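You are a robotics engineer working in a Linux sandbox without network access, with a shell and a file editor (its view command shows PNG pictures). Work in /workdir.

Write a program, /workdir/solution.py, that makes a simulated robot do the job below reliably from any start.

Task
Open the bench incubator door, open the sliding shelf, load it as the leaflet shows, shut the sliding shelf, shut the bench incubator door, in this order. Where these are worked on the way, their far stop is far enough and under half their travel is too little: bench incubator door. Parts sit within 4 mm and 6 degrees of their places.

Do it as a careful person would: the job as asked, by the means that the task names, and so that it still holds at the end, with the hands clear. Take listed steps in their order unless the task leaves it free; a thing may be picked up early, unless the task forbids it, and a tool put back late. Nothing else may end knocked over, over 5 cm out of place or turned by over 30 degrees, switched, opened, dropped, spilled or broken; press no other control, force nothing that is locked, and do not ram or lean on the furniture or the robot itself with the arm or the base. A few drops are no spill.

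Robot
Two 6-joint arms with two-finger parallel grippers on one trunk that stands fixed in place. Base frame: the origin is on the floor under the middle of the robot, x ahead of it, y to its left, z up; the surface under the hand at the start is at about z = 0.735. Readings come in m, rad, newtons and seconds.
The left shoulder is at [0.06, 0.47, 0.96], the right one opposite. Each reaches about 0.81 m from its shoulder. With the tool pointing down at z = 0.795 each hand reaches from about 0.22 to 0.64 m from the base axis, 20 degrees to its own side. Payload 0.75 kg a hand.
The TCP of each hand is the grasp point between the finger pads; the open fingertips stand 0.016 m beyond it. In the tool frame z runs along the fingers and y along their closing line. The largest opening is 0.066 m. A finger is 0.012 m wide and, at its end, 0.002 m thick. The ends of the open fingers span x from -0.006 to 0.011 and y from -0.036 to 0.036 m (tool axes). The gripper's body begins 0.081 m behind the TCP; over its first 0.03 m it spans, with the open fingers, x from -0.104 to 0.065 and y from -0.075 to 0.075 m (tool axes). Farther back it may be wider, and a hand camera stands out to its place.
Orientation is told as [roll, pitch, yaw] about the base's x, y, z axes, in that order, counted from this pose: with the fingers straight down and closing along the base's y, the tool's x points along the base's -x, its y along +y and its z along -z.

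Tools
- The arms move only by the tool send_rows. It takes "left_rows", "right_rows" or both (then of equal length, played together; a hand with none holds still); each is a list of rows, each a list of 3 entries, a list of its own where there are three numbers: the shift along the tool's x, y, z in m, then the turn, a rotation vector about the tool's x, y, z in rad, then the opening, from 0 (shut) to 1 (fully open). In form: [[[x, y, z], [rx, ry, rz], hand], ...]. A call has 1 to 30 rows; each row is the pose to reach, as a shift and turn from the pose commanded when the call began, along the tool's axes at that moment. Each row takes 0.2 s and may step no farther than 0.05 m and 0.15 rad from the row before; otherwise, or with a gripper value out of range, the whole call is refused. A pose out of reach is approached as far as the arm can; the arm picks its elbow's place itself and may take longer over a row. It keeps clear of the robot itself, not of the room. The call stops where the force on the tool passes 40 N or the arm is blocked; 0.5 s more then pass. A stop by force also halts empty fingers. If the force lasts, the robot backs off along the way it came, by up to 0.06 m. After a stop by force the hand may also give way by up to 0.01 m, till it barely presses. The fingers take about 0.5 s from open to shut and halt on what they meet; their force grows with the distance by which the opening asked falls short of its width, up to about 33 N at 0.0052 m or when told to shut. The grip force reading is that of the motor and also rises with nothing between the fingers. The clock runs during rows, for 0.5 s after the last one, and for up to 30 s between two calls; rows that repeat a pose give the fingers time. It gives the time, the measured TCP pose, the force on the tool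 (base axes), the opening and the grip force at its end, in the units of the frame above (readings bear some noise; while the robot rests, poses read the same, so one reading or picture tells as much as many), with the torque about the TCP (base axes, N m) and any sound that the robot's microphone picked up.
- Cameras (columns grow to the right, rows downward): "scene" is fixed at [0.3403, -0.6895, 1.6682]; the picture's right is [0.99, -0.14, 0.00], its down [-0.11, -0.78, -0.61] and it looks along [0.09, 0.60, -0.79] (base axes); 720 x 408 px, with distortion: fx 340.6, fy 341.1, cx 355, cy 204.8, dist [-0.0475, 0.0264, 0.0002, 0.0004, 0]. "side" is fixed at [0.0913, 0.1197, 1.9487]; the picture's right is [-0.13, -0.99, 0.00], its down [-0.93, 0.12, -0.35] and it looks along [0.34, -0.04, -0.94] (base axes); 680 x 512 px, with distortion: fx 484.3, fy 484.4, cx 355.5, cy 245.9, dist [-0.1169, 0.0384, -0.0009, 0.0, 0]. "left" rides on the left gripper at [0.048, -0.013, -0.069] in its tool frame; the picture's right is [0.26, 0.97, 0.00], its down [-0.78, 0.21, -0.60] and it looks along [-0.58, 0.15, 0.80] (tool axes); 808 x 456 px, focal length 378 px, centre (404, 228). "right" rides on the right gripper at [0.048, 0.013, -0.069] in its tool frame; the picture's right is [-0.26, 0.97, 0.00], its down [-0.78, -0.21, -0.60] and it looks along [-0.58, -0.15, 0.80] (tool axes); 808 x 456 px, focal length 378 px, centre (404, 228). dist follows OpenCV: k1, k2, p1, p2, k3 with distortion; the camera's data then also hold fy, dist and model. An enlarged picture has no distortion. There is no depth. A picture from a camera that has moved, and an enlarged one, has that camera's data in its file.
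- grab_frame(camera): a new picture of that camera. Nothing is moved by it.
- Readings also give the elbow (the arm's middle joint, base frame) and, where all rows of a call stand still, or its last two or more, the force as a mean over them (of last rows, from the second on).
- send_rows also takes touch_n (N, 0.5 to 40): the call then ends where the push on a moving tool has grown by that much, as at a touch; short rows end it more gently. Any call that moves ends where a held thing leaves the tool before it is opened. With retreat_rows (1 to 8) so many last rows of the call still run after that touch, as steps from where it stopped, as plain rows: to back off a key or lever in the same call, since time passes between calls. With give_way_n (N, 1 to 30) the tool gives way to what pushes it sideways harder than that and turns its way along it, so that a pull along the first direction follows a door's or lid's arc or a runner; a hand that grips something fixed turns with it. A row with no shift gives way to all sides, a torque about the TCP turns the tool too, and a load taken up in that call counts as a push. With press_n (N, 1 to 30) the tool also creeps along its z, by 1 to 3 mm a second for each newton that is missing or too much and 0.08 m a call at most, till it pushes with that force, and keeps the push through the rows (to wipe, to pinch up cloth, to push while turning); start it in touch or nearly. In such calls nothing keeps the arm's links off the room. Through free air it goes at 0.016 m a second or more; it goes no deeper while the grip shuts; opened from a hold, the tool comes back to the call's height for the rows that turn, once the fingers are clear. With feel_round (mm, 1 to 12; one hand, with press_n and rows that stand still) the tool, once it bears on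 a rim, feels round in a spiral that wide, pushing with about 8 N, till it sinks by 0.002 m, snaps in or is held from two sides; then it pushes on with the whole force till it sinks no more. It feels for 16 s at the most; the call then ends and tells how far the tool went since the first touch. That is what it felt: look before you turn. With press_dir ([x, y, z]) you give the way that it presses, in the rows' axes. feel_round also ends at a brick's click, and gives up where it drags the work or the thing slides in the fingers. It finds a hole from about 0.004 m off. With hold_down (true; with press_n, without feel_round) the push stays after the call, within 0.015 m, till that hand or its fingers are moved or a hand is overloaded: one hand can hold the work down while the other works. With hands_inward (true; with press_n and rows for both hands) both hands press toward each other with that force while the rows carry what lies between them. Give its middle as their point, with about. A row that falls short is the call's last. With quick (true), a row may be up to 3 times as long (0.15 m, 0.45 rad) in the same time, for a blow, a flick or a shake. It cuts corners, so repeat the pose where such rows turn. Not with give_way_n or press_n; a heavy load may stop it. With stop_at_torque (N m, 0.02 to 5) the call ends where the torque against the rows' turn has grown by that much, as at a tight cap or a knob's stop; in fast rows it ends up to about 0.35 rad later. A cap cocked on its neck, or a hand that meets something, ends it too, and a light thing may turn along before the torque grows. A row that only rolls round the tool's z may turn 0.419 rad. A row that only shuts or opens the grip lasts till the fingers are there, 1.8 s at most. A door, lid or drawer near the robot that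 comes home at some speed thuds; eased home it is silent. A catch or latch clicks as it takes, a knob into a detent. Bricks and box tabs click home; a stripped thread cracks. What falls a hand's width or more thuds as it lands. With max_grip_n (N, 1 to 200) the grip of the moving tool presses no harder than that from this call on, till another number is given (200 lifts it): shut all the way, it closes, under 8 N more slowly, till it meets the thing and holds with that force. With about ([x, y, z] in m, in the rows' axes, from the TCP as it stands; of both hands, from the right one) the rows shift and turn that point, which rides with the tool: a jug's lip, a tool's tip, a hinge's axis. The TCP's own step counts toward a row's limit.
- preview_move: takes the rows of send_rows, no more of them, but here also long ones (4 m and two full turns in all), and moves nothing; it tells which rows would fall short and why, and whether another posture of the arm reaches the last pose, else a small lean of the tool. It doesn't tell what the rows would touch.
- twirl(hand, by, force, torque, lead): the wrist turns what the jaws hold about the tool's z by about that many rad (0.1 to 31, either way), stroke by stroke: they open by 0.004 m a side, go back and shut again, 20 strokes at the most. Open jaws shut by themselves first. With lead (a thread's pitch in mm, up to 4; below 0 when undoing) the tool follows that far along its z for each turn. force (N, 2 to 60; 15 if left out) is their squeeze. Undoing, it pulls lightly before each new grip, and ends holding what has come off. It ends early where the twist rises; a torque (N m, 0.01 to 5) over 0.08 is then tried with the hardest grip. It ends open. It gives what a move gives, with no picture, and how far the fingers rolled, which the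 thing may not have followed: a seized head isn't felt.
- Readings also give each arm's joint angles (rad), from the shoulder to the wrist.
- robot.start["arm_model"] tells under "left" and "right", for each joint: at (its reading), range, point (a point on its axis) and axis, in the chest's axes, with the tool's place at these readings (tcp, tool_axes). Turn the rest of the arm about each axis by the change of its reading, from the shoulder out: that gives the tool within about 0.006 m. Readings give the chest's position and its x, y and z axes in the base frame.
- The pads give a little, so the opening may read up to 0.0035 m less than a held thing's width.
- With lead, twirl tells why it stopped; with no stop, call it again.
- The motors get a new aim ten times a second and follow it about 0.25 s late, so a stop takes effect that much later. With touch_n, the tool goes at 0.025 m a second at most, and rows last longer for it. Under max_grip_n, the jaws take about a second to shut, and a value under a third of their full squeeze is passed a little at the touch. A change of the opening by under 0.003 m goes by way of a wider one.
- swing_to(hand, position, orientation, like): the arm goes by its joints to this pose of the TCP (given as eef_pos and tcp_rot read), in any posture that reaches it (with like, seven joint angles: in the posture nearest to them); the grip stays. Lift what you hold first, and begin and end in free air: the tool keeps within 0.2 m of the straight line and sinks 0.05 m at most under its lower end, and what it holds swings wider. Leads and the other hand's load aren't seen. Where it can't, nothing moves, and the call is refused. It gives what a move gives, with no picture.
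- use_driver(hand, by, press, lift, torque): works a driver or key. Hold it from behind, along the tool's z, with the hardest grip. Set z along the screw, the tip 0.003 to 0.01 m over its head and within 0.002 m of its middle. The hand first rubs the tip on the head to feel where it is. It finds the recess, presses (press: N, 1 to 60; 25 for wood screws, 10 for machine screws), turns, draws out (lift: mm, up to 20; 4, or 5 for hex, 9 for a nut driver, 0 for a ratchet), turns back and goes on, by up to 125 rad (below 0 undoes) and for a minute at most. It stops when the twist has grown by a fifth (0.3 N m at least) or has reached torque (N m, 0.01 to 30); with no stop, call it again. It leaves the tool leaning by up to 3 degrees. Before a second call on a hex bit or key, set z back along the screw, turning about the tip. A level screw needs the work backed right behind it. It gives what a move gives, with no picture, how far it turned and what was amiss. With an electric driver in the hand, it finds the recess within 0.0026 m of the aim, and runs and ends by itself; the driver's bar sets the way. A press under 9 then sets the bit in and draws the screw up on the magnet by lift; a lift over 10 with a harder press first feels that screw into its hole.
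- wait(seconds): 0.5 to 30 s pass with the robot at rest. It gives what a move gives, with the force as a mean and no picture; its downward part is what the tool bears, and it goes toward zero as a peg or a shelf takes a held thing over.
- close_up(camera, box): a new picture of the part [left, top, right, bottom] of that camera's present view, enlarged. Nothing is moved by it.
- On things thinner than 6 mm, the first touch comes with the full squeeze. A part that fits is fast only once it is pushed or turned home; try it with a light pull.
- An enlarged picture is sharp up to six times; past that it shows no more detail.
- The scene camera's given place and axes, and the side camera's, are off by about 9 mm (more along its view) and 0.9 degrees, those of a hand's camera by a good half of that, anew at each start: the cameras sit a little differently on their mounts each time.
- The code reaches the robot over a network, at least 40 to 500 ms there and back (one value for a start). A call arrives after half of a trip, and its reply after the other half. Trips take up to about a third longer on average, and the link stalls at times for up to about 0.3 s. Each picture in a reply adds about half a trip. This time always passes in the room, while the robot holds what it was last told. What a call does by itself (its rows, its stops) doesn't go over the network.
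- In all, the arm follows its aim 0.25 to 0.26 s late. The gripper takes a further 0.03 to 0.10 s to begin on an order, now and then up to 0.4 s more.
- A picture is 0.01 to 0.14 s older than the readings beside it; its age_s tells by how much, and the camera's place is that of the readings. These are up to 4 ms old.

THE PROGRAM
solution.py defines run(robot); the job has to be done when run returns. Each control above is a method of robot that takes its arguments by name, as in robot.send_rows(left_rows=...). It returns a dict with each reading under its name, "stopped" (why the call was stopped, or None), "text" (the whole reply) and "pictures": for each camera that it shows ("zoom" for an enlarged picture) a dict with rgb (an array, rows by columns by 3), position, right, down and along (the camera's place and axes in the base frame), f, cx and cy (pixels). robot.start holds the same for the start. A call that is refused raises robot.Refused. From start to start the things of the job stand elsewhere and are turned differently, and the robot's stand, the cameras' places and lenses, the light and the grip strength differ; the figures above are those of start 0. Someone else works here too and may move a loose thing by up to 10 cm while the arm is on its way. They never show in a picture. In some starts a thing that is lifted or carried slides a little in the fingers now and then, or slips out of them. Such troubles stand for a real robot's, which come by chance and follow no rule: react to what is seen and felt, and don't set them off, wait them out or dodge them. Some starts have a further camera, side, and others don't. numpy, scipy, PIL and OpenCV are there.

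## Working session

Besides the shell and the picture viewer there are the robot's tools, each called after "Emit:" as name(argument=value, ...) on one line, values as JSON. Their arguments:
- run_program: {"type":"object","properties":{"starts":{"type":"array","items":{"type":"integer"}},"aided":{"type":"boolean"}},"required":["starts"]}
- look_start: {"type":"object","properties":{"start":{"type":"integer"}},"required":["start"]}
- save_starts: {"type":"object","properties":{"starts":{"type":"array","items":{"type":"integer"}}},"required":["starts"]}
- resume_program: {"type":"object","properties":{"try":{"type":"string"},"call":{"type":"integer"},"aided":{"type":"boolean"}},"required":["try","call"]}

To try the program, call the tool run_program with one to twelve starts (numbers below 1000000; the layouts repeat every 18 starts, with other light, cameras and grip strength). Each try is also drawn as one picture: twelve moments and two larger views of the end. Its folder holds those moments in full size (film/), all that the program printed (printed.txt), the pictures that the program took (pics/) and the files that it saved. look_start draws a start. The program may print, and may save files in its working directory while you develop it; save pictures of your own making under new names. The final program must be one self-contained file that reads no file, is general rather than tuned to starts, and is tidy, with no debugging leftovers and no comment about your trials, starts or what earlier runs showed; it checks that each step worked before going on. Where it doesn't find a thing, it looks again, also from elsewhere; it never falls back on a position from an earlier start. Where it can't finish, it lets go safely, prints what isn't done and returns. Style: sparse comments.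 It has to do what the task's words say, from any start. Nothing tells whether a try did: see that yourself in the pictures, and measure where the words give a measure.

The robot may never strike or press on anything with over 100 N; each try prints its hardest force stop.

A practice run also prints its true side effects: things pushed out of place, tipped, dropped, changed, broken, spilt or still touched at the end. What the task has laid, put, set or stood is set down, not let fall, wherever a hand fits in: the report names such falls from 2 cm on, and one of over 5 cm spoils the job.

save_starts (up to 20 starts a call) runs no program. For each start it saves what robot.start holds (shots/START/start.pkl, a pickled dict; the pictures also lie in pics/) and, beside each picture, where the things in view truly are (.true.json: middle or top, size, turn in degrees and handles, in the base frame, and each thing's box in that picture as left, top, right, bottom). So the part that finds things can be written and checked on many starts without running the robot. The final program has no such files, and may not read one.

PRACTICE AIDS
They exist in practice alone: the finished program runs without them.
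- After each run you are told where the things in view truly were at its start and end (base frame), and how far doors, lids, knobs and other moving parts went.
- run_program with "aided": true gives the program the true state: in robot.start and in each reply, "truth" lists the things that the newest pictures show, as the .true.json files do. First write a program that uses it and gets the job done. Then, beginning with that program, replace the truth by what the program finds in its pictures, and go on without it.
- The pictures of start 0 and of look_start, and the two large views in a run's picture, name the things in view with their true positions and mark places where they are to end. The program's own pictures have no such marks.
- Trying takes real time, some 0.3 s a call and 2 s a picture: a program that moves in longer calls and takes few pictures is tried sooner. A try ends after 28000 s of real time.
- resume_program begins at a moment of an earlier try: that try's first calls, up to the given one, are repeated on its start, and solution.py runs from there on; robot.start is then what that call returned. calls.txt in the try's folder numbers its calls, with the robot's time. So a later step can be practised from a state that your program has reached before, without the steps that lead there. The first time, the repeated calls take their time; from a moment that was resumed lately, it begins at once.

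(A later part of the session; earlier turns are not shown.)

```bash
cd /workdir; cat src/g_plan.py
```

```text
# ---------------------------------------------------------------- planning

ROOMY = 0.012
TOUCHING = 500
DOOR_OPEN, DOOR_ENOUGH, DOOR_SHUT = np.radians([80, 78, 0.8])
SHELF_OUT, SHELF_ENOUGH = 0.201, 0.192
LEVERS = np.array([0.55, 0.5, 0.4, 0.22, 0.22, 0.11])


class Thing:
    def __init__(self, kind, frame):
        self.kind, self.frame = kind, frame
        self.lost = self.seated = False

    @property
    def solid(self):
        return carry(self.frame, self.kind.solid)

    @property
    def fallen(self):
        return self.frame[2, 2] < 0.5

    @property
    def points(self):
        return carry(self.frame, self.kind.edges[::5, 0])


class Bench:
    """Where everything is believed to be."""

    def __init__(self, cabinet):
        self.cabinet = cabinet
        self.angle, self.deck = 0.0, self.deck_at(0)
        self.things, self.tray, self.seen_high = [], join(), 0.0

    def door_at(self, angle):
        return self.cabinet @ flat(-0.0038, -0.17, 0, angle)

    def deck_at(self, out):
        return self.cabinet @ flat(0.1187 - out, 0, TABLE + DECK_HEIGHT - self.cabinet[2, 3])

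    @property
    def out(self):
        return -(inverse(self.deck_at(0)) @ self.deck)[0, 3]

    def bearing(self, tool):
        """The angle of the door at which its handle would be at this hand."""
        x, y = (inverse(self.door_at(0)) @ tool)[:2, 3]
        return np.arctan2(-x, y)

    def on_shelf(self, thing):
        return thing.frame[2, 3] > self.deck[2, 3] - 0.01

    def slide(self, deck):
        for thing in filter(self.on_shelf, self.things):
            thing.frame = deck @ inverse(self.deck) @ thing.frame
        self.deck = deck

    def with_deck(self, deck):
        other = copy.copy(self)
        other.things = [copy.copy(thing) if self.on_shelf(thing) else thing for thing in self.things]
        other.slide(deck)
        return other

    def opened(self, out, angle=DOOR_OPEN):
        later = self.with_deck(self.deck_at(out))
        later.angle = angle
        return later

    def fittings(self):
        return join(carry(self.door_at(self.angle), join(DOOR, DOOR_HANDLE)),
                    carry(self.deck, join(SHELF, SHELF_HANDLE)))

    def furniture(self):
        return join(GROUND, self.tray, carry(self.cabinet, join(ROOM, CABINET)), self.fittings())

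    def solids(self, without=None):
        return join(self.furniture(), *[thing.solid for thing in self.things if thing is not without])

    def fit(self, thing, shots, doubt):
        tilt, spin = 12 * doubt * self.on_shelf(thing), 20 * doubt * (thing.fallen or not thing.kind.round)
        spread = [doubt, doubt, 0.002 + tilt / 25, tilt, tilt, spin]
        fit = thing.kind.fit(thing.frame, shots, spread, self.solids(thing), flat(*thing.frame[:3, 3]))
        dbg('    fit', thing.kind.name, len(shots), round(fit.support, 2), fit.count, fit.change * 1e3, 'off', off(thing.kind, fit.frame))  # DEV
        return fit

    def refit(self, thing, shots, doubt):
        fit = self.fit(thing, shots, doubt)
        if fit.support > GOOD_FIT:
            thing.frame, thing.lost = fit.frame, False
            heights = thing.solid[..., 2].min() - TABLE - np.array([0, TRAY_HEIGHT, DECK_HEIGHT])
            thing.frame[2, 3] -= heights[np.abs(heights) < 0.003].sum()
        return fit.support > GOOD_FIT

    def refit_shelf(self, shots, spread, shifts=(0,)):
        """The shelf's height is known, so what the pictures add to it is noted as their error."""
        guesses = [self.deck @ flat(shift) for shift in shifts]
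        for _ in range(2):
            fit = best_fit(Fit(SHELF_EDGES, deck, shots, spread, self.with_deck(deck).solids()) for deck in guesses)
            guesses = [fit.frame]
        dbg('    shelf', len(shots), round(fit.support, 2), fit.count, (fit.frame - self.deck)[:3, 3] * 1e3, off(None, fit.frame), moving())  # DEV
        if fit.support > POOR_FIT:
            self.seen_high = (fit.frame - self.deck)[2, 3]
            self.slide(shifted(fit.frame, -self.seen_high * UP))
        return fit.support > POOR_FIT

    def misses(self, thing, shot, blockers):
        """Whether a picture has a good view of a thing's place, and the thing is not there."""
        blockers, sight = join(blockers, self.solids(thing)), shot.eye - thing.frame[:3, 3]
        if norm(sight) > 0.3 or unit(sight)[2] < 0.6 or shot.shows(thing.points, blockers).mean() < 0.4:
            return False
        fit = thing.kind.fit(thing.frame, [shot], [0.003, 0.003, 0.002, 0, 0, 0.03], blockers,
                             flat(*thing.frame[:3, 3]))
        if fit.support < GOOD_FIT: dbg('    MISSES?', thing.kind.name, round(fit.support, 2), fit.count, sight, off(thing.kind, thing.frame))  # DEV
        return fit.count > 30 and fit.support < POOR_FIT


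class Seat:
    """A place in the leaflet's load, on the shelf or on what is in another seat."""

    def __init__(self, kind, nest, offset, base=None):
        self.kind, self.nest, self.offset, self.base = kind, NESTS[nest], offset, base
        self.depth = WELL_DEPTH if base else self.nest.height - offset[2, 3]
        self.filled, self.slack = False, flat()

    def frame(self, bench):
        return (self.base.frame(bench) @ self.base.slack if self.base else bench.deck @ self.nest.frame) @ self.offset

    def takes(self, thing, bench):
        """Whether a thing sits flat in this seat, and if so, where within its play."""
        offset = min(inverse(self.frame(bench)) @ thing.frame @ self.kind.turns, key=lambda way: abs(yaw_of(way)))
        errors = (carry(offset, self.kind.solid) - self.kind.solid).reshape(-1, 3)
        dbg('    CHECK', off(self.kind, thing.frame), 'seat', off(self.kind, self.frame(bench)), 'err', errors.mean(0) * 1e3, errors[:, 2].max() * 1e3, thing.lost)  # DEV
        self.filled = thing.seated = (not thing.lost and errors[:, 2].max() < min(self.depth, 0.0045)
                                      and norm(errors.mean(0)[:2]) < (0.006 if thing.seated else 0.004))
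        if self.filled:
            self.slack = flat(*offset[:2, 3], 0, yaw_of(offset))
            thing.frame = self.frame(bench) @ self.slack
        return self.filled

    def goal(self, bench):
        """Where a full grip can bring the thing: above the pan's seat there is only room for a pinch."""
        return bench.deck @ PAN_WAY[0] if self.kind is PAN else self.frame(bench)


def leaflet():
    carrier, across = Seat(CARRIER, "carrier", flat()), flat(yaw=np.pi / 2)
    return [Seat(PAN, "pan", flat(-0.0006) @ across), Seat(LOGGER, "logger", across), carrier,
            *[Seat(DISH, "carrier", flat(*well), carrier) for well in WELLS],
            *[Seat(kind, name, flat(z=0.026 * level)) for name, kind in FLASKS.items() for level in range(3)]]


def shifted(frames, shifts):
    return frames + pose(np.zeros(np.shape(shifts) + (3,)), shifts) * [[1], [1], [1], [0]]


def hazard(arm, tools, gap, world, load=join(), roomy=ROOMY):
    """How risky each pose of the hand is; over TOUCHING where it is out of reach or touches something."""
    q = arm.angles(tools)
    allowed = arm.allows(q)
    result, q = np.full(allowed.shape, 10.0 * TOUCHING), q[allowed]
    costs = 60 * (0.55 - q[:, 4]).clip(0) + 70 * (0.8 - q[:, 2] + arm.crook).clip(0)
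    costs += 40 * (0.15 - np.minimum(q - arm.limits[:, 0], arm.limits[:, 1] - q)).clip(0).sum(1)
    for first in range(0, len(q), 1000):
        solids = arm_solids(arm, q[first:first + 1000], min(gap, SPAN), load)
        room = clearance(solids.reshape(-1, 1, 8, 3), world, roomy).reshape(solids.shape[:2])
        costs[first:first + 1000] += (17 * (1 - room / roomy) ** 3 + TOUCHING * (room < 0.0005)).sum(1)
    result[allowed] = costs
    return result


def way_out(arm, tool, gap, world, length, load=join()):
    """The pose that the roomiest straight move of this length, more or less upward, leads to."""
    ways = unit(np.vstack([UP, -tool[:3, 2], *[np.c_[circle(lean, count=12), np.ones(12)] for lean in (0.3, 0.8, 2)]]))
    tools = shifted(tool, ways[:, None] * np.linspace(0, length, int(length / 0.005))[1:, None])
    return tools[np.argmin(hazard(arm, tools, gap, world, load).mean(1) + 0.7 * (np.arange(len(ways)) > 1)), -1]


def depth_of(kind, frame, world):
    """How far a thing has to rise to be above whatever hems it in."""
    lifts = np.arange(0.004, 0.075, 0.001)
    free = clearance(carry(frame, kind.solid) + lifts[:, None, None, None] * UP, world) > 0.0035
    return lifts[free.argmax()]


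def levelled(arm, q, up, wanted):
    """Joint angles with the hand tipped about the wrist, so that its direction up points as wanted."""
    tool, points, _ = arm.frames(q)
    now = tool[:, :3, :3] @ up
    axis = np.cross(now, wanted)
    spin = unit(axis) * np.arctan2(norm(axis), (now * wanted).sum(1))[:, None]
    rotation = Rotation.from_rotvec(spin).as_matrix() @ tool[:, :3, :3]
    return arm.angles(pose(rotation, points[:, 5] + arm.hand * rotation[..., 2]))


class Roadmap:
    """Legs through free air between two sets of joint angles. A load, whose upward axis is up, stays level."""

    def __init__(self, arm, ends, gap, world, load=join(), up=None):
        self.arm, self.ends, self.gap, self.world, self.load, self.up = arm, np.array(ends), gap, world, load, up
        self.at_ends = self.room(self.ends)

    def room(self, q):
        return clearance(arm_solids(self.arm, q, self.gap, self.load), self.world, 0.03)

    def free(self, q, margin):
        near_ends = (self.at_ends - 0.001 + 0.07 * norm((q[:, None] - self.ends) * LEVERS)).min(1)
        return self.arm.allows(q, 0.06) & (self.room(q) > np.minimum(margin, near_ends))

    def leg(self, first, last):
        share = np.linspace(0, 1, 3 + int(norm((last - first) * LEVERS) / 0.008))[:, None]
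        q = first + share * (last - first)
        if self.up is None:
            return q
        ups = self.arm.forward([first, last])[:, :3, :3] @ self.up
        return levelled(self.arm, q, self.up, unit(ups[0] + share * (ups[1] - ups[0])))

    def passable(self, leg, margin):
        return (np.abs(np.diff(leg, axis=0)).max() < 0.25 and self.free(leg[::6], margin).all()
                and self.free(leg, margin).all())

    def stops(self, count, daring):
        share = RANDOM.uniform(-1.5, 2.5, (count, 1)).clip(0, 1)
        noise = RANDOM.normal(size=(count, 6)) / LEVERS * RANDOM.choice([0, 0.2, 1], (count, 1)) * daring
        tools = self.arm.forward(self.ends[0] + share * (self.ends[1] - self.ends[0]) + noise)
        q = self.arm.angles(shifted(tools, RANDOM.uniform(0, (1.06 - tools[:, 2, 3:]).clip(0.03)) * UP))
        return q if self.up is None else levelled(self.arm, q, self.up, UP)

    def search(self, nodes, margin):
        costs = norm((nodes[:, None] - nodes) * LEVERS) + 0.1
        legs = {}
        for _ in range(2000):
            before, chain = dijkstra(costs, indices=1, return_predecessors=True)[1], [0]
            while before[chain[-1]] >= 0:
                chain.append(before[chain[-1]])
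            for a, b in itertools.pairwise(chain):
                if (a, b) not in legs:
                    q = self.leg(nodes[a], nodes[b])
                    if not self.passable(q, margin):
                        costs[a, b] = costs[b, a] = 0
                        break
                    legs[a, b] = q
            else:
                return [legs[pair] for pair in itertools.pairwise(chain)]
        return []

    def exits(self, end, stops, margin):
        """Corners of ways from an end to some of the stops, found by growing branches toward them."""
        branches, found = [[end]], []
        for number, stop in enumerate(stops):
            branch = min(branches[:1 + number % 3 * len(stops)], key=lambda way: norm((way[-1] - stop) * LEVERS))
            q = self.leg(branch[-1], stop)
            free = self.free(q[:20], margin)
            free = self.free(q, margin) if free.all() else free
            if free.all():
                found.append(branch[1:] + [stop])
                if len(found) == 4:
                    break
            elif free.argmin() > 3:
                branches.append(branch + [q[free.argmin() - 2]])
        return [corner for way in found for corner in way]

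    def peril(self, leg):
        """How badly the load would fare if it slipped out on a leg: high up, or near the table's edge."""
        x, _, z, _ = (self.arm.forward(leg) @ np.r_[self.load[0].mean(0), 1]).T
        perils = 0.04 + np.abs(z - TABLE - 0.08) + 8 * (0.025 + 0.3 * (z - TABLE) + TABLE_EDGE - x).clip(0)
        return perils.mean() * (norm((leg[-1] - leg[0]) * LEVERS) + 0.025)

    def safer(self, legs):
        """Add, move and drop corners at random, wherever that lessens the peril."""
        perils = [self.peril(leg) for leg in legs]
        for _ in range(700):
            first = RANDOM.integers(len(legs))
            part = slice(first, first + RANDOM.integers(1, 4))
            q = np.concatenate(legs[part])
            tool = self.arm.forward(RANDOM.choice(q))
            *shift, yaw = RANDOM.normal(0, [1, 1, 1, 5]) * RANDOM.choice([0.02, 0.05, 0.1])
            corner = self.arm.angles(pose(about(2, yaw) @ tool[:3, :3], tool[:3, 3] + shift))
            if self.arm.allows(corner):
                others = [self.leg(q[0], corner), self.leg(corner, q[-1])]
                lesser = [self.peril(leg) for leg in others]
                if sum(lesser) < 0.99 * sum(perils[part]) and all(self.passable(leg, 0.02) for leg in others):
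                    legs[part], perils[part] = others, lesser
        return legs

    def legs(self):
        legs = self.search(self.ends, 0.02)
        for margin, daring in ((0.02, 0.05), (0.015, 0.1), (0.011, 0.07), (0.008, 0.15), (0.005, 0.1)):
            if legs:
                break
            stops = self.stops(200, daring)
            stops = stops[self.free(stops, margin)]
            exits = [self.exits(end, stops[30:], margin) for end in self.ends]
            if all(exits):
                legs = self.search(np.vstack([self.ends, *exits, stops[:30]]), margin)
        if not legs:
            raise Retry(f"no free way for the {self.arm.name} arm")
        return legs if self.up is None else self.safer(legs)


def hold_costs(kind, holds, frames, world, seated=False):
    """The hazard of each hold (arm, grasp) at each frame, for each of the thing's equal turns."""
    frames, costs = frames[..., None, :, :] @ kind.turns, []
    for arm, grasp in holds:
        tools = frames @ grasp.tool
        cost = hazard(arm, tools, grasp.ajar if seated else grasp.wide, world)
        usable = cost < TOUCHING
        if not seated:
            cost[usable] += np.max([hazard(arm, shifted(tools[usable], lift * UP), grasp.width, world).clip(0, most)
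                                    for lift, most in ((0.015, 200), (0.035, 100), (0.06, 60))], 0)
        costs.append(cost)
    return np.array(costs)


def in_the_open(kind, spots, world):
    """At which spots a thing can be lifted straight up, clear of everything."""
    solids = kind.solid @ np.swapaxes(spots[:, None, :3, :3], 2, 3) + spots[:, None, None, :3, 3]
    return np.all([clearance(solids + lift * UP, world) > 0.013 for lift in (0.016, 0.05, 0.08, 0.11)], 0)


def free_spots(kind, world, lie, tray):
    yaws = np.arange(0, 2 * np.pi / (len(kind.turns) if abs(lie[2, 2]) > 0.5 else 1) - 0.01, np.pi / 8)
    spots = np.array([flat(x, y, TABLE, yaw) for x in np.r_[0.235:0.3:0.01, 0.315:0.56:0.02]
                      for y in np.arange(-0.5, 0.66, 0.025) for yaw in yaws])[::1 if abs(lie[2, 2]) > 0.5 else 5] @ lie
    corners = spots[:, :2, :3] @ kind.solid.reshape(-1, 3).T + spots[:, :2, 3:]
    low, high = corners.min(2), corners.max(2)
    spots[((low > tray[0, 0, :2] + 0.02) & (high < tray[0, -1, :2] - 0.02)).all(1), 2, 3] += kind.raised
    spots = spots[low[:, 0] > TABLE_EDGE + 0.01]
    spots = spots[in_the_open(kind, spots, world)]
    if not len(spots):
        raise Retry(f"there is no free spot for the {kind.name}")
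    return spots


def from_above(kind, lie, tool):
    """Whether a hand that holds a thing so stays off the floor with the thing in this lie."""
    return any(carry(frame, PALM)[..., 2].min() > 0.006 for frame in lie @ kind.turns @ tool)


class Move:
    """One carry: which arm takes the thing, how, and to which spot on the table (None: to its goal)."""

    def __init__(self, cost, thing, hold, spot=None):
        self.cost, self.thing, (self.arm, self.grasp), self.spot = cost, thing, hold, spot


class Router:
    """Ways to bring a thing to a goal, directly or by setting it down for another hold."""

    def __init__(self, arms, thing, goal, now, later, keep_clear=join()):
        self.thing, self.goal, self.keep_clear, self.tray = thing, goal, keep_clear, now.tray
        self.now, self.later = now.solids(thing), later.solids(thing)
        self.holds = list(itertools.product(arms, thing.kind.grasps))
        self.own = np.array([grasp.cost for _, grasp in self.holds])
        self.here = hold_costs(thing.kind, self.holds, thing.frame, self.now).min(1)
        self.there = 2 * hold_costs(thing.kind, self.holds, goal, self.later, True).min(1)
        self.there += [50 * (arm.side < 0) for arm, _ in self.holds]

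    def direct(self):
        costs = self.here + self.own + self.there
        return Move(costs.min(), self.thing, self.holds[costs.argmin()])

    def best_at(self, spots, costs, world):
        order = np.argsort(costs.reshape(2, -1))[:, :5] + [[0], [len(costs) // 2]]
        order = order[costs[order] <= max(TOUCHING, costs.min())]
        totals = hold_costs(self.thing.kind, [self.holds[k] for k in order], spots, world).min(2) + costs[order, None]
        return totals.min(0), order[totals.argmin(0)]

    def barred(self, lie):
        return np.array([0 if from_above(self.thing.kind, lie, grasp.tool) else TOUCHING for _, grasp in self.holds])

    def relay(self, lie=flat()):
        spots = free_spots(self.thing.kind, join(self.now, self.thing.solid, self.keep_clear), lie, self.tray)
        first, choice = self.best_at(spots, self.here + self.own + self.barred(lie), self.now)
        first += 15 + 10 * (norm((spots - self.thing.frame)[:, :2, 3]) + norm((spots - self.goal)[:, :2, 3]))
        first += 100 * (TABLE_EDGE + 0.12 - spots[:, 0, 3]).clip(0)
        usable = first <= max(TOUCHING, first.min())
        spots, first, choice = spots[usable], first[usable], choice[usable]
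        placer = self.holds[self.there.argmin()][0]
        regripped = self.there.min() + np.array([80 if arm is placer else 160 for arm, _ in self.holds])
        for onward in (self.there, regripped):
            costs = first + self.best_at(spots, onward + self.own, self.later)[0]
            if costs.min() < TOUCHING:
                break
        return Move(costs.min(), self.thing, self.holds[choice[costs.argmin()]], spots[costs.argmin()])

    def righting(self):
        """The carry that leaves a fallen thing nearest to upright, and fit for the next quarter turn."""
        lies = self.thing.kind.lies
        for lie in [lie for lie in lies if lie[2, 2] > self.thing.frame[2, 2] - 0.6]:
            self.there = self.barred(lie) + self.barred(lies[int(lie[2, 2] < -0.5)])
            move = self.relay(lie)
            if move.cost < TOUCHING:
                break
        return move
```

```bash
cd /workdir; for s in 404 218 400; do echo "#### $s"; ./lg 039_start$s | grep -v ' reach\| aim' | grep 'STEP\|RETRY\|highest\|CHECK\|MOVE' | cut -c1-210; done
```

```text
#### 404
[1] ==== STEP 0 looking over the bench t 1.2 cpu 1
[80] !!!! RETRY not every dish was found
[141] !!!! RETRY not every dish was found
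[214] !!!! RETRY not every dish was found
[291] !!!! RETRY not every dish was found
[352] !!!! RETRY not every dish was found
[425] !!!! RETRY not every dish was found
[502] !!!! RETRY not every dish was found
[564] ==== STEP 1 making room for the door t 1260.5 cpu 131
[564] MOVE dish left 47 (38.5, 0, 10, 0.0, 0, 0.0, 0.0) [381. 36.2] (([415., 500.]), 0.0)
[586] MOVE dish left 49 (38.5, 0, 11, 0.3, 0, 0.0, 0.0) [312.1 -49.3] (([355., 500.]), 0.0)
[613] MOVE dish left 60 (38.5, 0, 11, -0.45, 0, 0.0, 0.0) [311.1 -125.9] (([435., 550.]), 0.0)
[640] ==== STEP 2 opening the door t 1432.0 cpu 153
[668] ==== STEP 3 making room for the shelf t 1492.5 cpu 154
[669] ==== STEP 4 opening the shelf t 1494.8 cpu 155
[690] ==== STEP 5 loading part 1 (pan) t 1542.9 cpu 156
[690] MOVE pan right 38 (50, 0, 12, 0.0, 0, 0.0, 0.0) [477.6 -319.8] (([275., -25.]), 1.57)
[710] MOVE pan left 8 (50, 0, 12, 0.0, 0, 0.0, 0.0) [275.7 -27.1] (([419.5, 89.8]), 1.57)
[732] MOVE pan left 0 (2.4, 64, 24, 0.52, 1, 1.6, 0.0) [419.9 88.4] None
[763] highest [-0.4 -1.1 1.8] [1.4 1.3 2.3 2.3] 2.3117 [-14. 19. 1.4] [79.4, 0.1927]
[771] CHECK [-1.6, 0.3, 0.9] -0.1deg tilt0 seat [-1.1, -0.4, -0.0] -0.1deg tilt0 err [0.7 0.5 0.9] 1.7317 False
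[772] ==== STEP 6 trial [-2.7 0.] False t 1694.6 cpu 167
[798] highest [1.7 -1. 7.6] [8. 6.6 8.6 7.2] 8.5512 [-6.9 9.2 4.7] [79.4, 0.1928]
[800] highest [1.2 -1.2 1.4] [1.3 0.6 2.1 1.5] 2.1078 [5.7 -9.3 4.6] [79.5, 0.1936]
[809] CHECK [-0.9, 0.7, 1.3] -0.2deg tilt0 seat [-0.0, -0.4, -0.0] -0.1deg tilt0 err [1.1 0.9 1.3] 2.3979 False
[810] ==== STEP 7 trial [1.9 -1.9] False t 1767.5 cpu 169
[837] highest [-0.3 -0.5 2.] [2.7 0.6 3.3 1.2] 3.2591 [-9.4 11.6 3.] [79.5, 0.1935]
[839] highest [-0.7 -1. 1.3] [1.3 0.7 1.9 1.3] 1.8635 [-18.3 25.2 0.4] [79.5, 0.1935]
[850] CHECK [-0.8, 0.8, 0.2] -0.5deg tilt0 seat [-1.8, 1.6, -0.0] -0.1deg tilt0 err [-0.8 -1. 0.2] 1.3216 False
[851] ==== STEP 8 trial [-3.2 -3.2] True t 1834.7 cpu 171
[872] !!!! RETRY forced
[904] CHECK [-1.7, 0.4, 0.9] -0.1deg tilt10 seat [1.5, -0.2, -4.0] -0.0deg tilt10 err [0.6 3.2 4.9] 10.3607 False
[909] CHECK [-1.6, 0.1, 0.8] -0.1deg tilt10 seat [1.8, -0.2, -4.0] -0.0deg tilt10 err [0.3 3.4 4.8] 10.0115 False
[909] MOVE pan left 0 (2.4, 64, 24, 0.52, 1, 1.6, 0.0) [489.5 -51.4] None
[930] !!!! RETRY the pan hangs too low
[961] CHECK [-1.2, -0.1, 0.6] 0.1deg tilt10 seat [2.5, -0.5, -4.0] 0.9deg tilt10 err [0.4 3.7 4.6] 9.8768 False
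[965] CHECK [-1.2, 0.0, 0.8] 0.1deg tilt10 seat [2.5, -0.5, -4.0] 0.9deg tilt10 err [0.5 3.7 4.8] 10.0735 False
[965] MOVE pan left 0 (2.4, 64, 24, 0.52, 1, 1.6, 0.0) [488.9 -51.4] None
[967] !!!! RETRY no free way for the left arm
[981] CHECK [-1.0, 0.0, 0.9] 0.3deg tilt10 seat [2.6, -0.9, -4.0] 0.9deg tilt10 err [0.9 3.6 4.9] 10.1319 False
[985] CHECK [-1.9, -0.1, 0.9] 0.2deg tilt10 seat [1.7, -0.9, -4.0] 0.9deg tilt10 err [0.8 3.7 4.9] 10.2974 False
[985] MOVE pan left 0 (2.4, 64, 24, 0.52, 1, 1.6, 0.0) [489.2 -51.6] None
[987] !!!! RETRY no free way for the left arm
[1001] CHECK [-1.8, 0.0, 0.9] 0.2deg tilt10 seat [1.5, -0.7, -4.0] 1.0deg tilt10 err [0.7 3.3 4.9] 10.3932 False
[1006] CHECK [-1.7, 0.0, 0.9] 0.3deg tilt10 seat [1.6, -0.7, -4.0] 1.0deg tilt10 err [0.7 3.3 4.9] 10.2214 False
[1006] MOVE pan left 0 (2.4, 64, 24, 0.52, 1, 1.6, 0.0) [489.3 -51.4] None
[1008] !!!! RETRY no free way for the left arm
[1021] CHECK [-1.4, 0.0, 0.7] -0.5deg tilt10 seat [1.8, -0.7, -4.0] -0.1deg tilt10 err [0.7 3.2 4.7] 9.8852 False
[1025] CHECK [-1.3, -0.0, 0.7] -0.5deg tilt10 seat [1.8, -0.7, -4.0] -0.1deg tilt10 err [0.6 3.1 4.7] 9.938 False
[1025] MOVE pan left 0 (2.4, 64, 24, 0.52, 1, 1.6, 0.0) [489.7 -51.5] None
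[1027] !!!! RETRY no free way for the left arm
[1042] CHECK [-1.4, 0.1, 0.9] -0.3deg tilt10 seat [1.8, -1.0, -4.0] -0.1deg tilt10 err [1.1 3.2 4.9] 10.2444 False
[1046] CHECK [-1.3, -0.1, 0.6] -0.4deg tilt10 seat [1.8, -1.0, -4.0] -0.1deg tilt10 err [0.8 3.1 4.6] 9.6688 False
[1046] MOVE pan left 0 (2.4, 64, 24, 0.52, 1, 1.6, 0.0) [489.8 -51.6] None
[1049] !!!! RETRY no free way for the left arm
[1062] CHECK [-0.9, -0.3, 0.1] -0.3deg tilt10 seat [1.6, -0.3, -4.0] -0.0deg tilt10 err [0. 2.5 4.1] 9.1713 False
[1066] CHECK [-1.1, -0.0, 0.6] -0.3deg tilt10 seat [1.8, -0.3, -4.0] -0.0deg tilt10 err [0.3 2.9 4.6] 9.637 False
[1066] MOVE pan left 0 (2.4, 64, 24, 0.52, 1, 1.6, 0.0) [490.1 -51.5] None
[1068] !!!! RETRY no free way for the left arm
[1082] CHECK [-1.7, 0.1, 0.7] -0.2deg tilt10 seat [1.1, -0.6, -4.0] -0.1deg tilt10 err [0.8 2.8 4.7] 9.8538 False
[1086] CHECK [-1.7, 0.1, 0.7] -0.3deg tilt10 seat [1.2, -0.6, -4.0] -0.1deg tilt10 err [0.7 3. 4.7] 9.8109 False
[1086] MOVE pan left 0 (2.4, 64, 24, 0.52, 1, 1.6, 0.0) [490.4 -51.4] None
[1089] !!!! RETRY no free way for the left arm
[1103] CHECK [-1.9, 0.2, 0.9] -0.1deg tilt10 seat [1.1, -0.7, -4.0] -0.1deg tilt10 err [1. 3. 4.9] 10.1031 False
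[1107] CHECK [-1.8, 0.0, 0.8] -0.2deg tilt10 seat [1.2, -0.7, -4.0] -0.1deg tilt10 err [0.7 3. 4.8] 9.9886 False
[1107] MOVE pan left 0 (2.4, 64, 24, 0.52, 1, 1.6, 0.0) [490.3 -51.4] None
[1110] !!!! RETRY no free way for the left arm
[1115] ==== STEP 9 END t 2417.3 cpu 216
#### 218
[1] ==== STEP 0 looking over the bench t 1.2 cpu 1
[81] ==== STEP 1 making room for the door t 206.6 cpu 35
[81] MOVE pan left 37 (50, 0, 12, 0.0, 0, 0.0, 0.0) [373.7 46.2] (([395., 500.]), 0.0)
[101] MOVE carrier left 31 (6, 0, 20, 0.5, 0, 1.6, 0.0) [291.2 -91.1] (([275., 550.]), 1.18)
[124] MOVE dish right 168 (38.5, 0, 10, 0.0, 0, 0.0, 0.0) [282.1 -197.7] (([335., -225.]), 0.0)
[142] ==== STEP 2 opening the door t 343.9 cpu 56
[171] ==== STEP 3 making room for the shelf t 417.6 cpu 57
[172] ==== STEP 4 opening the shelf t 420.5 cpu 59
[193] ==== STEP 5 loading part 1 (pan) t 471.6 cpu 60
[193] MOVE pan left 7 (50, 0, 12, 0.0, 0, 0.0, 0.0) [393.7 499.3] (([425. , 89.9]), 1.58)
[215] MOVE pan left 0 (2.4, 64, 24, 0.52, 1, 1.6, 0.0) [424.2 89.3] None
[245] highest [-0.2 1.3 -2.6] [-3.1 -2.1 -3.1 -2.1] -2.0659 [-6.1 8. 2.3] [79.5, 0.194]
[255] CHECK [2.1, -3.6, -2.9] 0.1deg tilt0 seat [0.8, -1.6, -0.0] 0.3deg tilt0 err [-2. -1.3 -2.9] -0.99 False
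[256] ==== STEP 6 trial [0. 2.7] False t 598.0 cpu 66
[270] !!!! RETRY something is in the way of the left hand
[304] CHECK [1.2, 0.1, 0.2] 0.1deg tilt10 seat [-3.6, -0.6, -4.0] 0.3deg tilt10 err [0.6 -4.8 4.2] 8.5972 False
[310] CHECK [2.0, -0.9, -0.5] 0.2deg tilt10 seat [-3.4, -0.6, -4.0] 0.3deg tilt10 err [-0.4 -5.5 3.5] 8.4341 False
[310] MOVE pan left 0 (2.4, 64, 24, 0.52, 1, 1.6, 0.0) [508.5 -51.4] None
[328] !!!! RETRY the pan hangs too low
[360] CHECK [1.2, 0.0, 0.5] -0.1deg tilt10 seat [-3.6, -0.6, -4.0] 0.3deg tilt10 err [0.6 -4.7 4.5] 9.8082 False
[365] CHECK [1.5, -0.4, -0.5] 0.1deg tilt10 seat [-3.5, -0.6, -4.0] 0.3deg tilt10 err [0.2 -5. 3.5] 8.0175 False
[365] MOVE pan left 0 (2.4, 64, 24, 0.52, 1, 1.6, 0.0) [508.8 -51.] None
[385] !!!! RETRY the pan hangs too low
[416] CHECK [0.8, 0.3, 0.9] -0.2deg tilt10 seat [-2.7, -0.5, -4.0] -0.7deg tilt10 err [0.8 -3.5 4.9] 10.7959 False
[421] CHECK [1.4, -0.6, -0.4] -0.3deg tilt10 seat [-2.6, -0.5, -4.0] -0.7deg tilt10 err [-0.1 -3.9 3.6] 8.0063 False
[421] MOVE pan left 0 (2.4, 64, 24, 0.52, 1, 1.6, 0.0) [510.7 -51.3] None
[456] highest [0.7 -0.3 5.4] [10.5 4.9 6. 0.4] 10.5126 [0.9 -2.9 5.1] [79.3, 0.1894]
[458] highest [1.2 0.4 2.] [6.8 1.6 2.5 -2.7] 6.7698 [7.3 -8.7 4.5] [79.3, 0.1908]
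[465] highest [0.2 1.4 0.2] [3.4 3.3 -2.8 -3.] 3.3718 [-16.2 19.7 2.] [79.3, 0.1908]
[467] highest [1.1 2. -1.7] [0.8 2.2 -5.5 -4.2] 2.1528 [18.9 -26.8 -3.] [79.3, 0.1908]
[478] CHECK [2.9, -3.9, -4.3] 0.2deg tilt0 seat [1.0, -1.5, -0.0] 0.3deg tilt0 err [-2.4 -1.9 -4.3] -1.3 False
[479] ==== STEP 7 trial [-1.9 -1.9] False t 1107.9 cpu 118
[511] highest [1.4 0.4 4.3] [5.7 3.3 5.3 2.9] 5.6983 [0.9 0.3 4.6] [79.3, 0.1905]
[513] highest [2. 1.9 -2.] [-2.4 -1.8 -2.2 -1.7] -1.6585 [12.4 -16.6 6.5] [79.3, 0.1906]
[522] CHECK [0.8, 0.1, 0.3] -0.5deg tilt0 seat [0.5, 0.5, -0.0] 0.3deg tilt0 err [-0.4 -0.3 0.3] 1.6188 False
[523] ==== STEP 8 trial [0. 4.5] True t 1192.4 cpu 119
[540] !!!! RETRY forced
[570] CHECK [0.4, 0.3, 2.0] 0.3deg tilt4 seat [0.7, -3.0, -4.0] 0.2deg tilt4 err [3.2 0.4 6.] 11.3271 False
[575] CHECK [1.1, -0.4, -0.1] 0.2deg tilt4 seat [0.7, -3.0, -4.0] 0.2deg tilt4 err [2.5 -0.4 3.9] 8.3968 False
[575] MOVE pan left 0 (2.4, 64, 24, 0.52, 1, 1.6, 0.0) [505.4 -48.3] None
[577] !!!! RETRY no free way for the left arm
[592] CHECK [0.6, 0.3, 1.5] 0.4deg tilt4 seat [0.8, -2.3, -4.0] 0.3deg tilt4 err [2.6 0.2 5.5] 10.746 False
[597] CHECK [1.2, -0.2, -0.4] -0.1deg tilt4 seat [0.7, -2.3, -4.0] 0.3deg tilt4 err [2.2 -0.5 3.6] 7.5833 False
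[597] MOVE pan left 0 (2.4, 64, 24, 0.52, 1, 1.6, 0.0) [505.5 -48.1] None
[599] !!!! RETRY no free way for the left arm
[613] CHECK [2.5, -3.4, -3.1] 0.2deg tilt4 seat [0.8, -2.6, -4.0] 0.2deg tilt4 err [-0.8 -1.7 0.9] 6.8392 False
[619] CHECK [1.3, -0.1, -0.4] -0.3deg tilt4 seat [0.7, -2.6, -4.0] 0.2deg tilt4 err [2.5 -0.6 3.6] 7.7124 False
[619] MOVE pan left 0 (2.4, 64, 24, 0.52, 1, 1.6, 0.0) [505.5 -48.] None
[621] !!!! RETRY no free way for the left arm
[634] CHECK [1.3, 0.0, 1.4] 0.2deg tilt4 seat [1.6, -3.1, -4.0] 0.1deg tilt4 err [3.1 0.3 5.4] 9.7951 False
[640] CHECK [1.8, -0.3, 0.3] 0.1deg tilt4 seat [1.5, -3.1, -4.0] 0.1deg tilt4 err [2.8 -0.4 4.3] 8.2426 False
[640] MOVE pan left 0 (2.4, 64, 24, 0.52, 1, 1.6, 0.0) [506.1 -48.2] None
[642] !!!! RETRY no free way for the left arm
[656] CHECK [0.9, -0.3, 1.2] 0.1deg tilt0 seat [1.0, 0.3, -0.0] 0.3deg tilt0 err [-0.6 0.1 1.2] 2.0545 False
[657] ==== STEP 9 END t 1507.7 cpu 144
#### 400
[1] ==== STEP 0 looking over the bench t 1.3 cpu 1
[81] ==== STEP 1 making room for the door t 216.5 cpu 37
[81] MOVE pan left 36 (50, 0, 12, 0.0, 0, 0.0, 0.0) [386.9 86.1] (([395., 550.]), 0.0)
[103] MOVE dish left 50 (38.5, 0, 11, 0.3, 0, 0.0, 0.0) [356. -25.1] (([415., 625.]), 0.0)
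[127] ==== STEP 2 opening the door t 327.9 cpu 52
[155] ==== STEP 3 making room for the shelf t 399.3 cpu 53
[156] ==== STEP 4 opening the shelf t 402.4 cpu 55
[178] ==== STEP 5 loading part 1 (pan) t 464.0 cpu 56
[178] MOVE pan left 8 (50, 0, 12, 0.0, 0, 0.0, 0.0) [393. 549.5] (([422.8, 139.5]), 1.57)
[198] MOVE pan left 0 (2.4, 64, 24, 0.52, 1, 1.6, 0.0) [423.6 138.6] None
[216] !!!! RETRY the pan hangs too low
[244] MOVE pan left 0 (2.4, 64, 24, 0.52, 1, 1.6, 0.0) [423.1 142.6] None
[270] highest [-0. 0.2 1.1] [0.4 0.5 1.7 1.9] 1.8681 [-8.3 9.7 3.3] [79.6, 0.1961]
[281] CHECK [0.5, -0.7, 1.2] -0.0deg tilt0 seat [-0.2, -1.5, 0.0] 0.0deg tilt0 err [0.8 -0.7 1.2] 1.2914 False
[282] ==== STEP 6 trial [2.7 0.] False t 692.8 cpu 74
[310] highest [2. -0.5 10.2] [10.7 9.3 11.1 9.7] 11.0746 [-9. 7.9 10.8] [79.6, 0.1931]
[312] highest [4.5 -1.6 7.3] [10.3 8.7 5.9 4.3] 10.3095 [9.1 -10.6 11.1] [79.6, 0.1883]
[321] highest [0.9 -1.3 7.] [9.4 8.9 5. 4.5] 9.378 [-1.6 1.2 6.9] [79.6, 0.1907]
[323] highest [-2.4 -0.2 4.] [3.3 2.3 5.7 4.7] 5.7117 [3.4 -4.8 8.1] [79.6, 0.1927]
[334] highest [-0.5 0.1 3.7] [2.7 1.8 5.6 4.7] 5.5927 [-15.6 17.6 4.1] [79.6, 0.1927]
[336] highest [1.8 -0.4 3.2] [2.4 1.7 4.7 4.] 4.7478 [10.4 -11.6 8.9] [79.6, 0.1909]
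[347] highest [1.4 -1.1 10.4] [10.6 9.8 11. 10.1] 10.9765 [-7.3 5.1 9.3] [79.5, 0.1905]
[349] highest [6.4 -0.8 4.4] [4.4 8. 0.9 4.4] 7.9817 [-9.8 12.8 6.8] [79.5, 0.1867]
[361] highest [-1. -1.6 9.9] [12.4 11. 8.8 7.4] 12.4394 [-13.2 12.5 8.7] [79.5, 0.1915]
[363] highest [3.1 -1.6 9.5] [11.9 11. 8.1 7.1] 11.934 [-4.8 6.1 8.2] [79.5, 0.1884]
[372] highest [2.8 -0.7 9.5] [11.8 11. 8. 7.2] 11.7681 [0.5 -0.7 12.4] [79.5, 0.1881]
[374] highest [4.6 -0.3 9.3] [11.7 10.3 8.3 7.] 11.6609 [-7.3 10.2 7.3] [79.5, 0.1856]
[374] !!!! RETRY the pan does not go into its place
[421] CHECK [-0.6, -0.3, 1.3] 0.0deg tilt0 seat [0.5, -1.5, 0.0] -0.0deg tilt0 err [1.2 1.1 1.3] 2.1575 False
[422] ==== STEP 7 trial [-1.9 1.9] False t 1028.7 cpu 89
[450] highest [0.8 -1.1 7.2] [6.8 6.9 7.5 7.6] 7.592 [-8. 9. 5.8] [79.5, 0.1935]
[452] highest [0.2 -1.6 0.9] [0.5 0.3 1.5 1.3] 1.5402 [-1.8 1.3 3.7] [79.5, 0.1943]
[461] CHECK [-0.0, -0.3, 1.1] 0.0deg tilt0 seat [0.6, -1.5, 0.0] -0.0deg tilt0 err [1.3 0.7 1.1] 1.3518 False
[462] ==== STEP 8 trial [-4.5 0.] True t 1111.6 cpu 91
[479] !!!! RETRY forced
[514] CHECK [-0.6, -0.5, 1.3] 0.1deg tilt10 seat [2.7, -0.4, -4.0] -0.0deg tilt10 err [-0.1 3.2 5.3] 10.5977 False
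[518] CHECK [-0.6, -0.7, 1.1] 0.2deg tilt10 seat [2.9, -0.4, -4.0] -0.0deg tilt10 err [-0.3 3.5 5.1] 10.4068 False
[518] MOVE pan left 0 (2.4, 64, 24, 0.52, 1, 1.6, 0.0) [495.4 -2.5] None
[539] !!!! RETRY the pan hangs too low
[573] CHECK [0.2, -0.7, 1.1] -0.5deg tilt10 seat [3.5, -0.6, -4.0] 0.0deg tilt10 err [-0.1 3.3 5.1] 10.3382 False
[578] CHECK [0.2, -0.7, 0.8] -0.5deg tilt10 seat [3.5, -0.6, -4.0] 0.0deg tilt10 err [-0.1 3.4 4.8] 10.0241 False
[578] MOVE pan left 0 (2.4, 64, 24, 0.52, 1, 1.6, 0.0) [496.2 -2.5] None
[597] !!!! RETRY the pan hangs too low
[631] CHECK [-0.3, -0.5, 0.8] 0.5deg tilt10 seat [1.9, -0.3, -4.0] 1.0deg tilt10 err [-0.3 2.2 4.8] 10.166 False
[636] CHECK [-0.1, -0.7, 0.6] 0.4deg tilt10 seat [2.0, -0.3, -4.0] 1.0deg tilt10 err [-0.4 2. 4.6] 9.6388 False
[636] MOVE pan left 0 (2.4, 64, 24, 0.52, 1, 1.6, 0.0) [498.1 -2.5] None
[663] !!!! RETRY the pan hangs too low
[697] CHECK [-0.0, -0.5, 1.4] -0.1deg tilt0 seat [0.8, -1.5, 0.0] -0.0deg tilt0 err [1. 0.8 1.4] 1.8126 False
[698] ==== STEP 9 END t 1674.5 cpu 145
```

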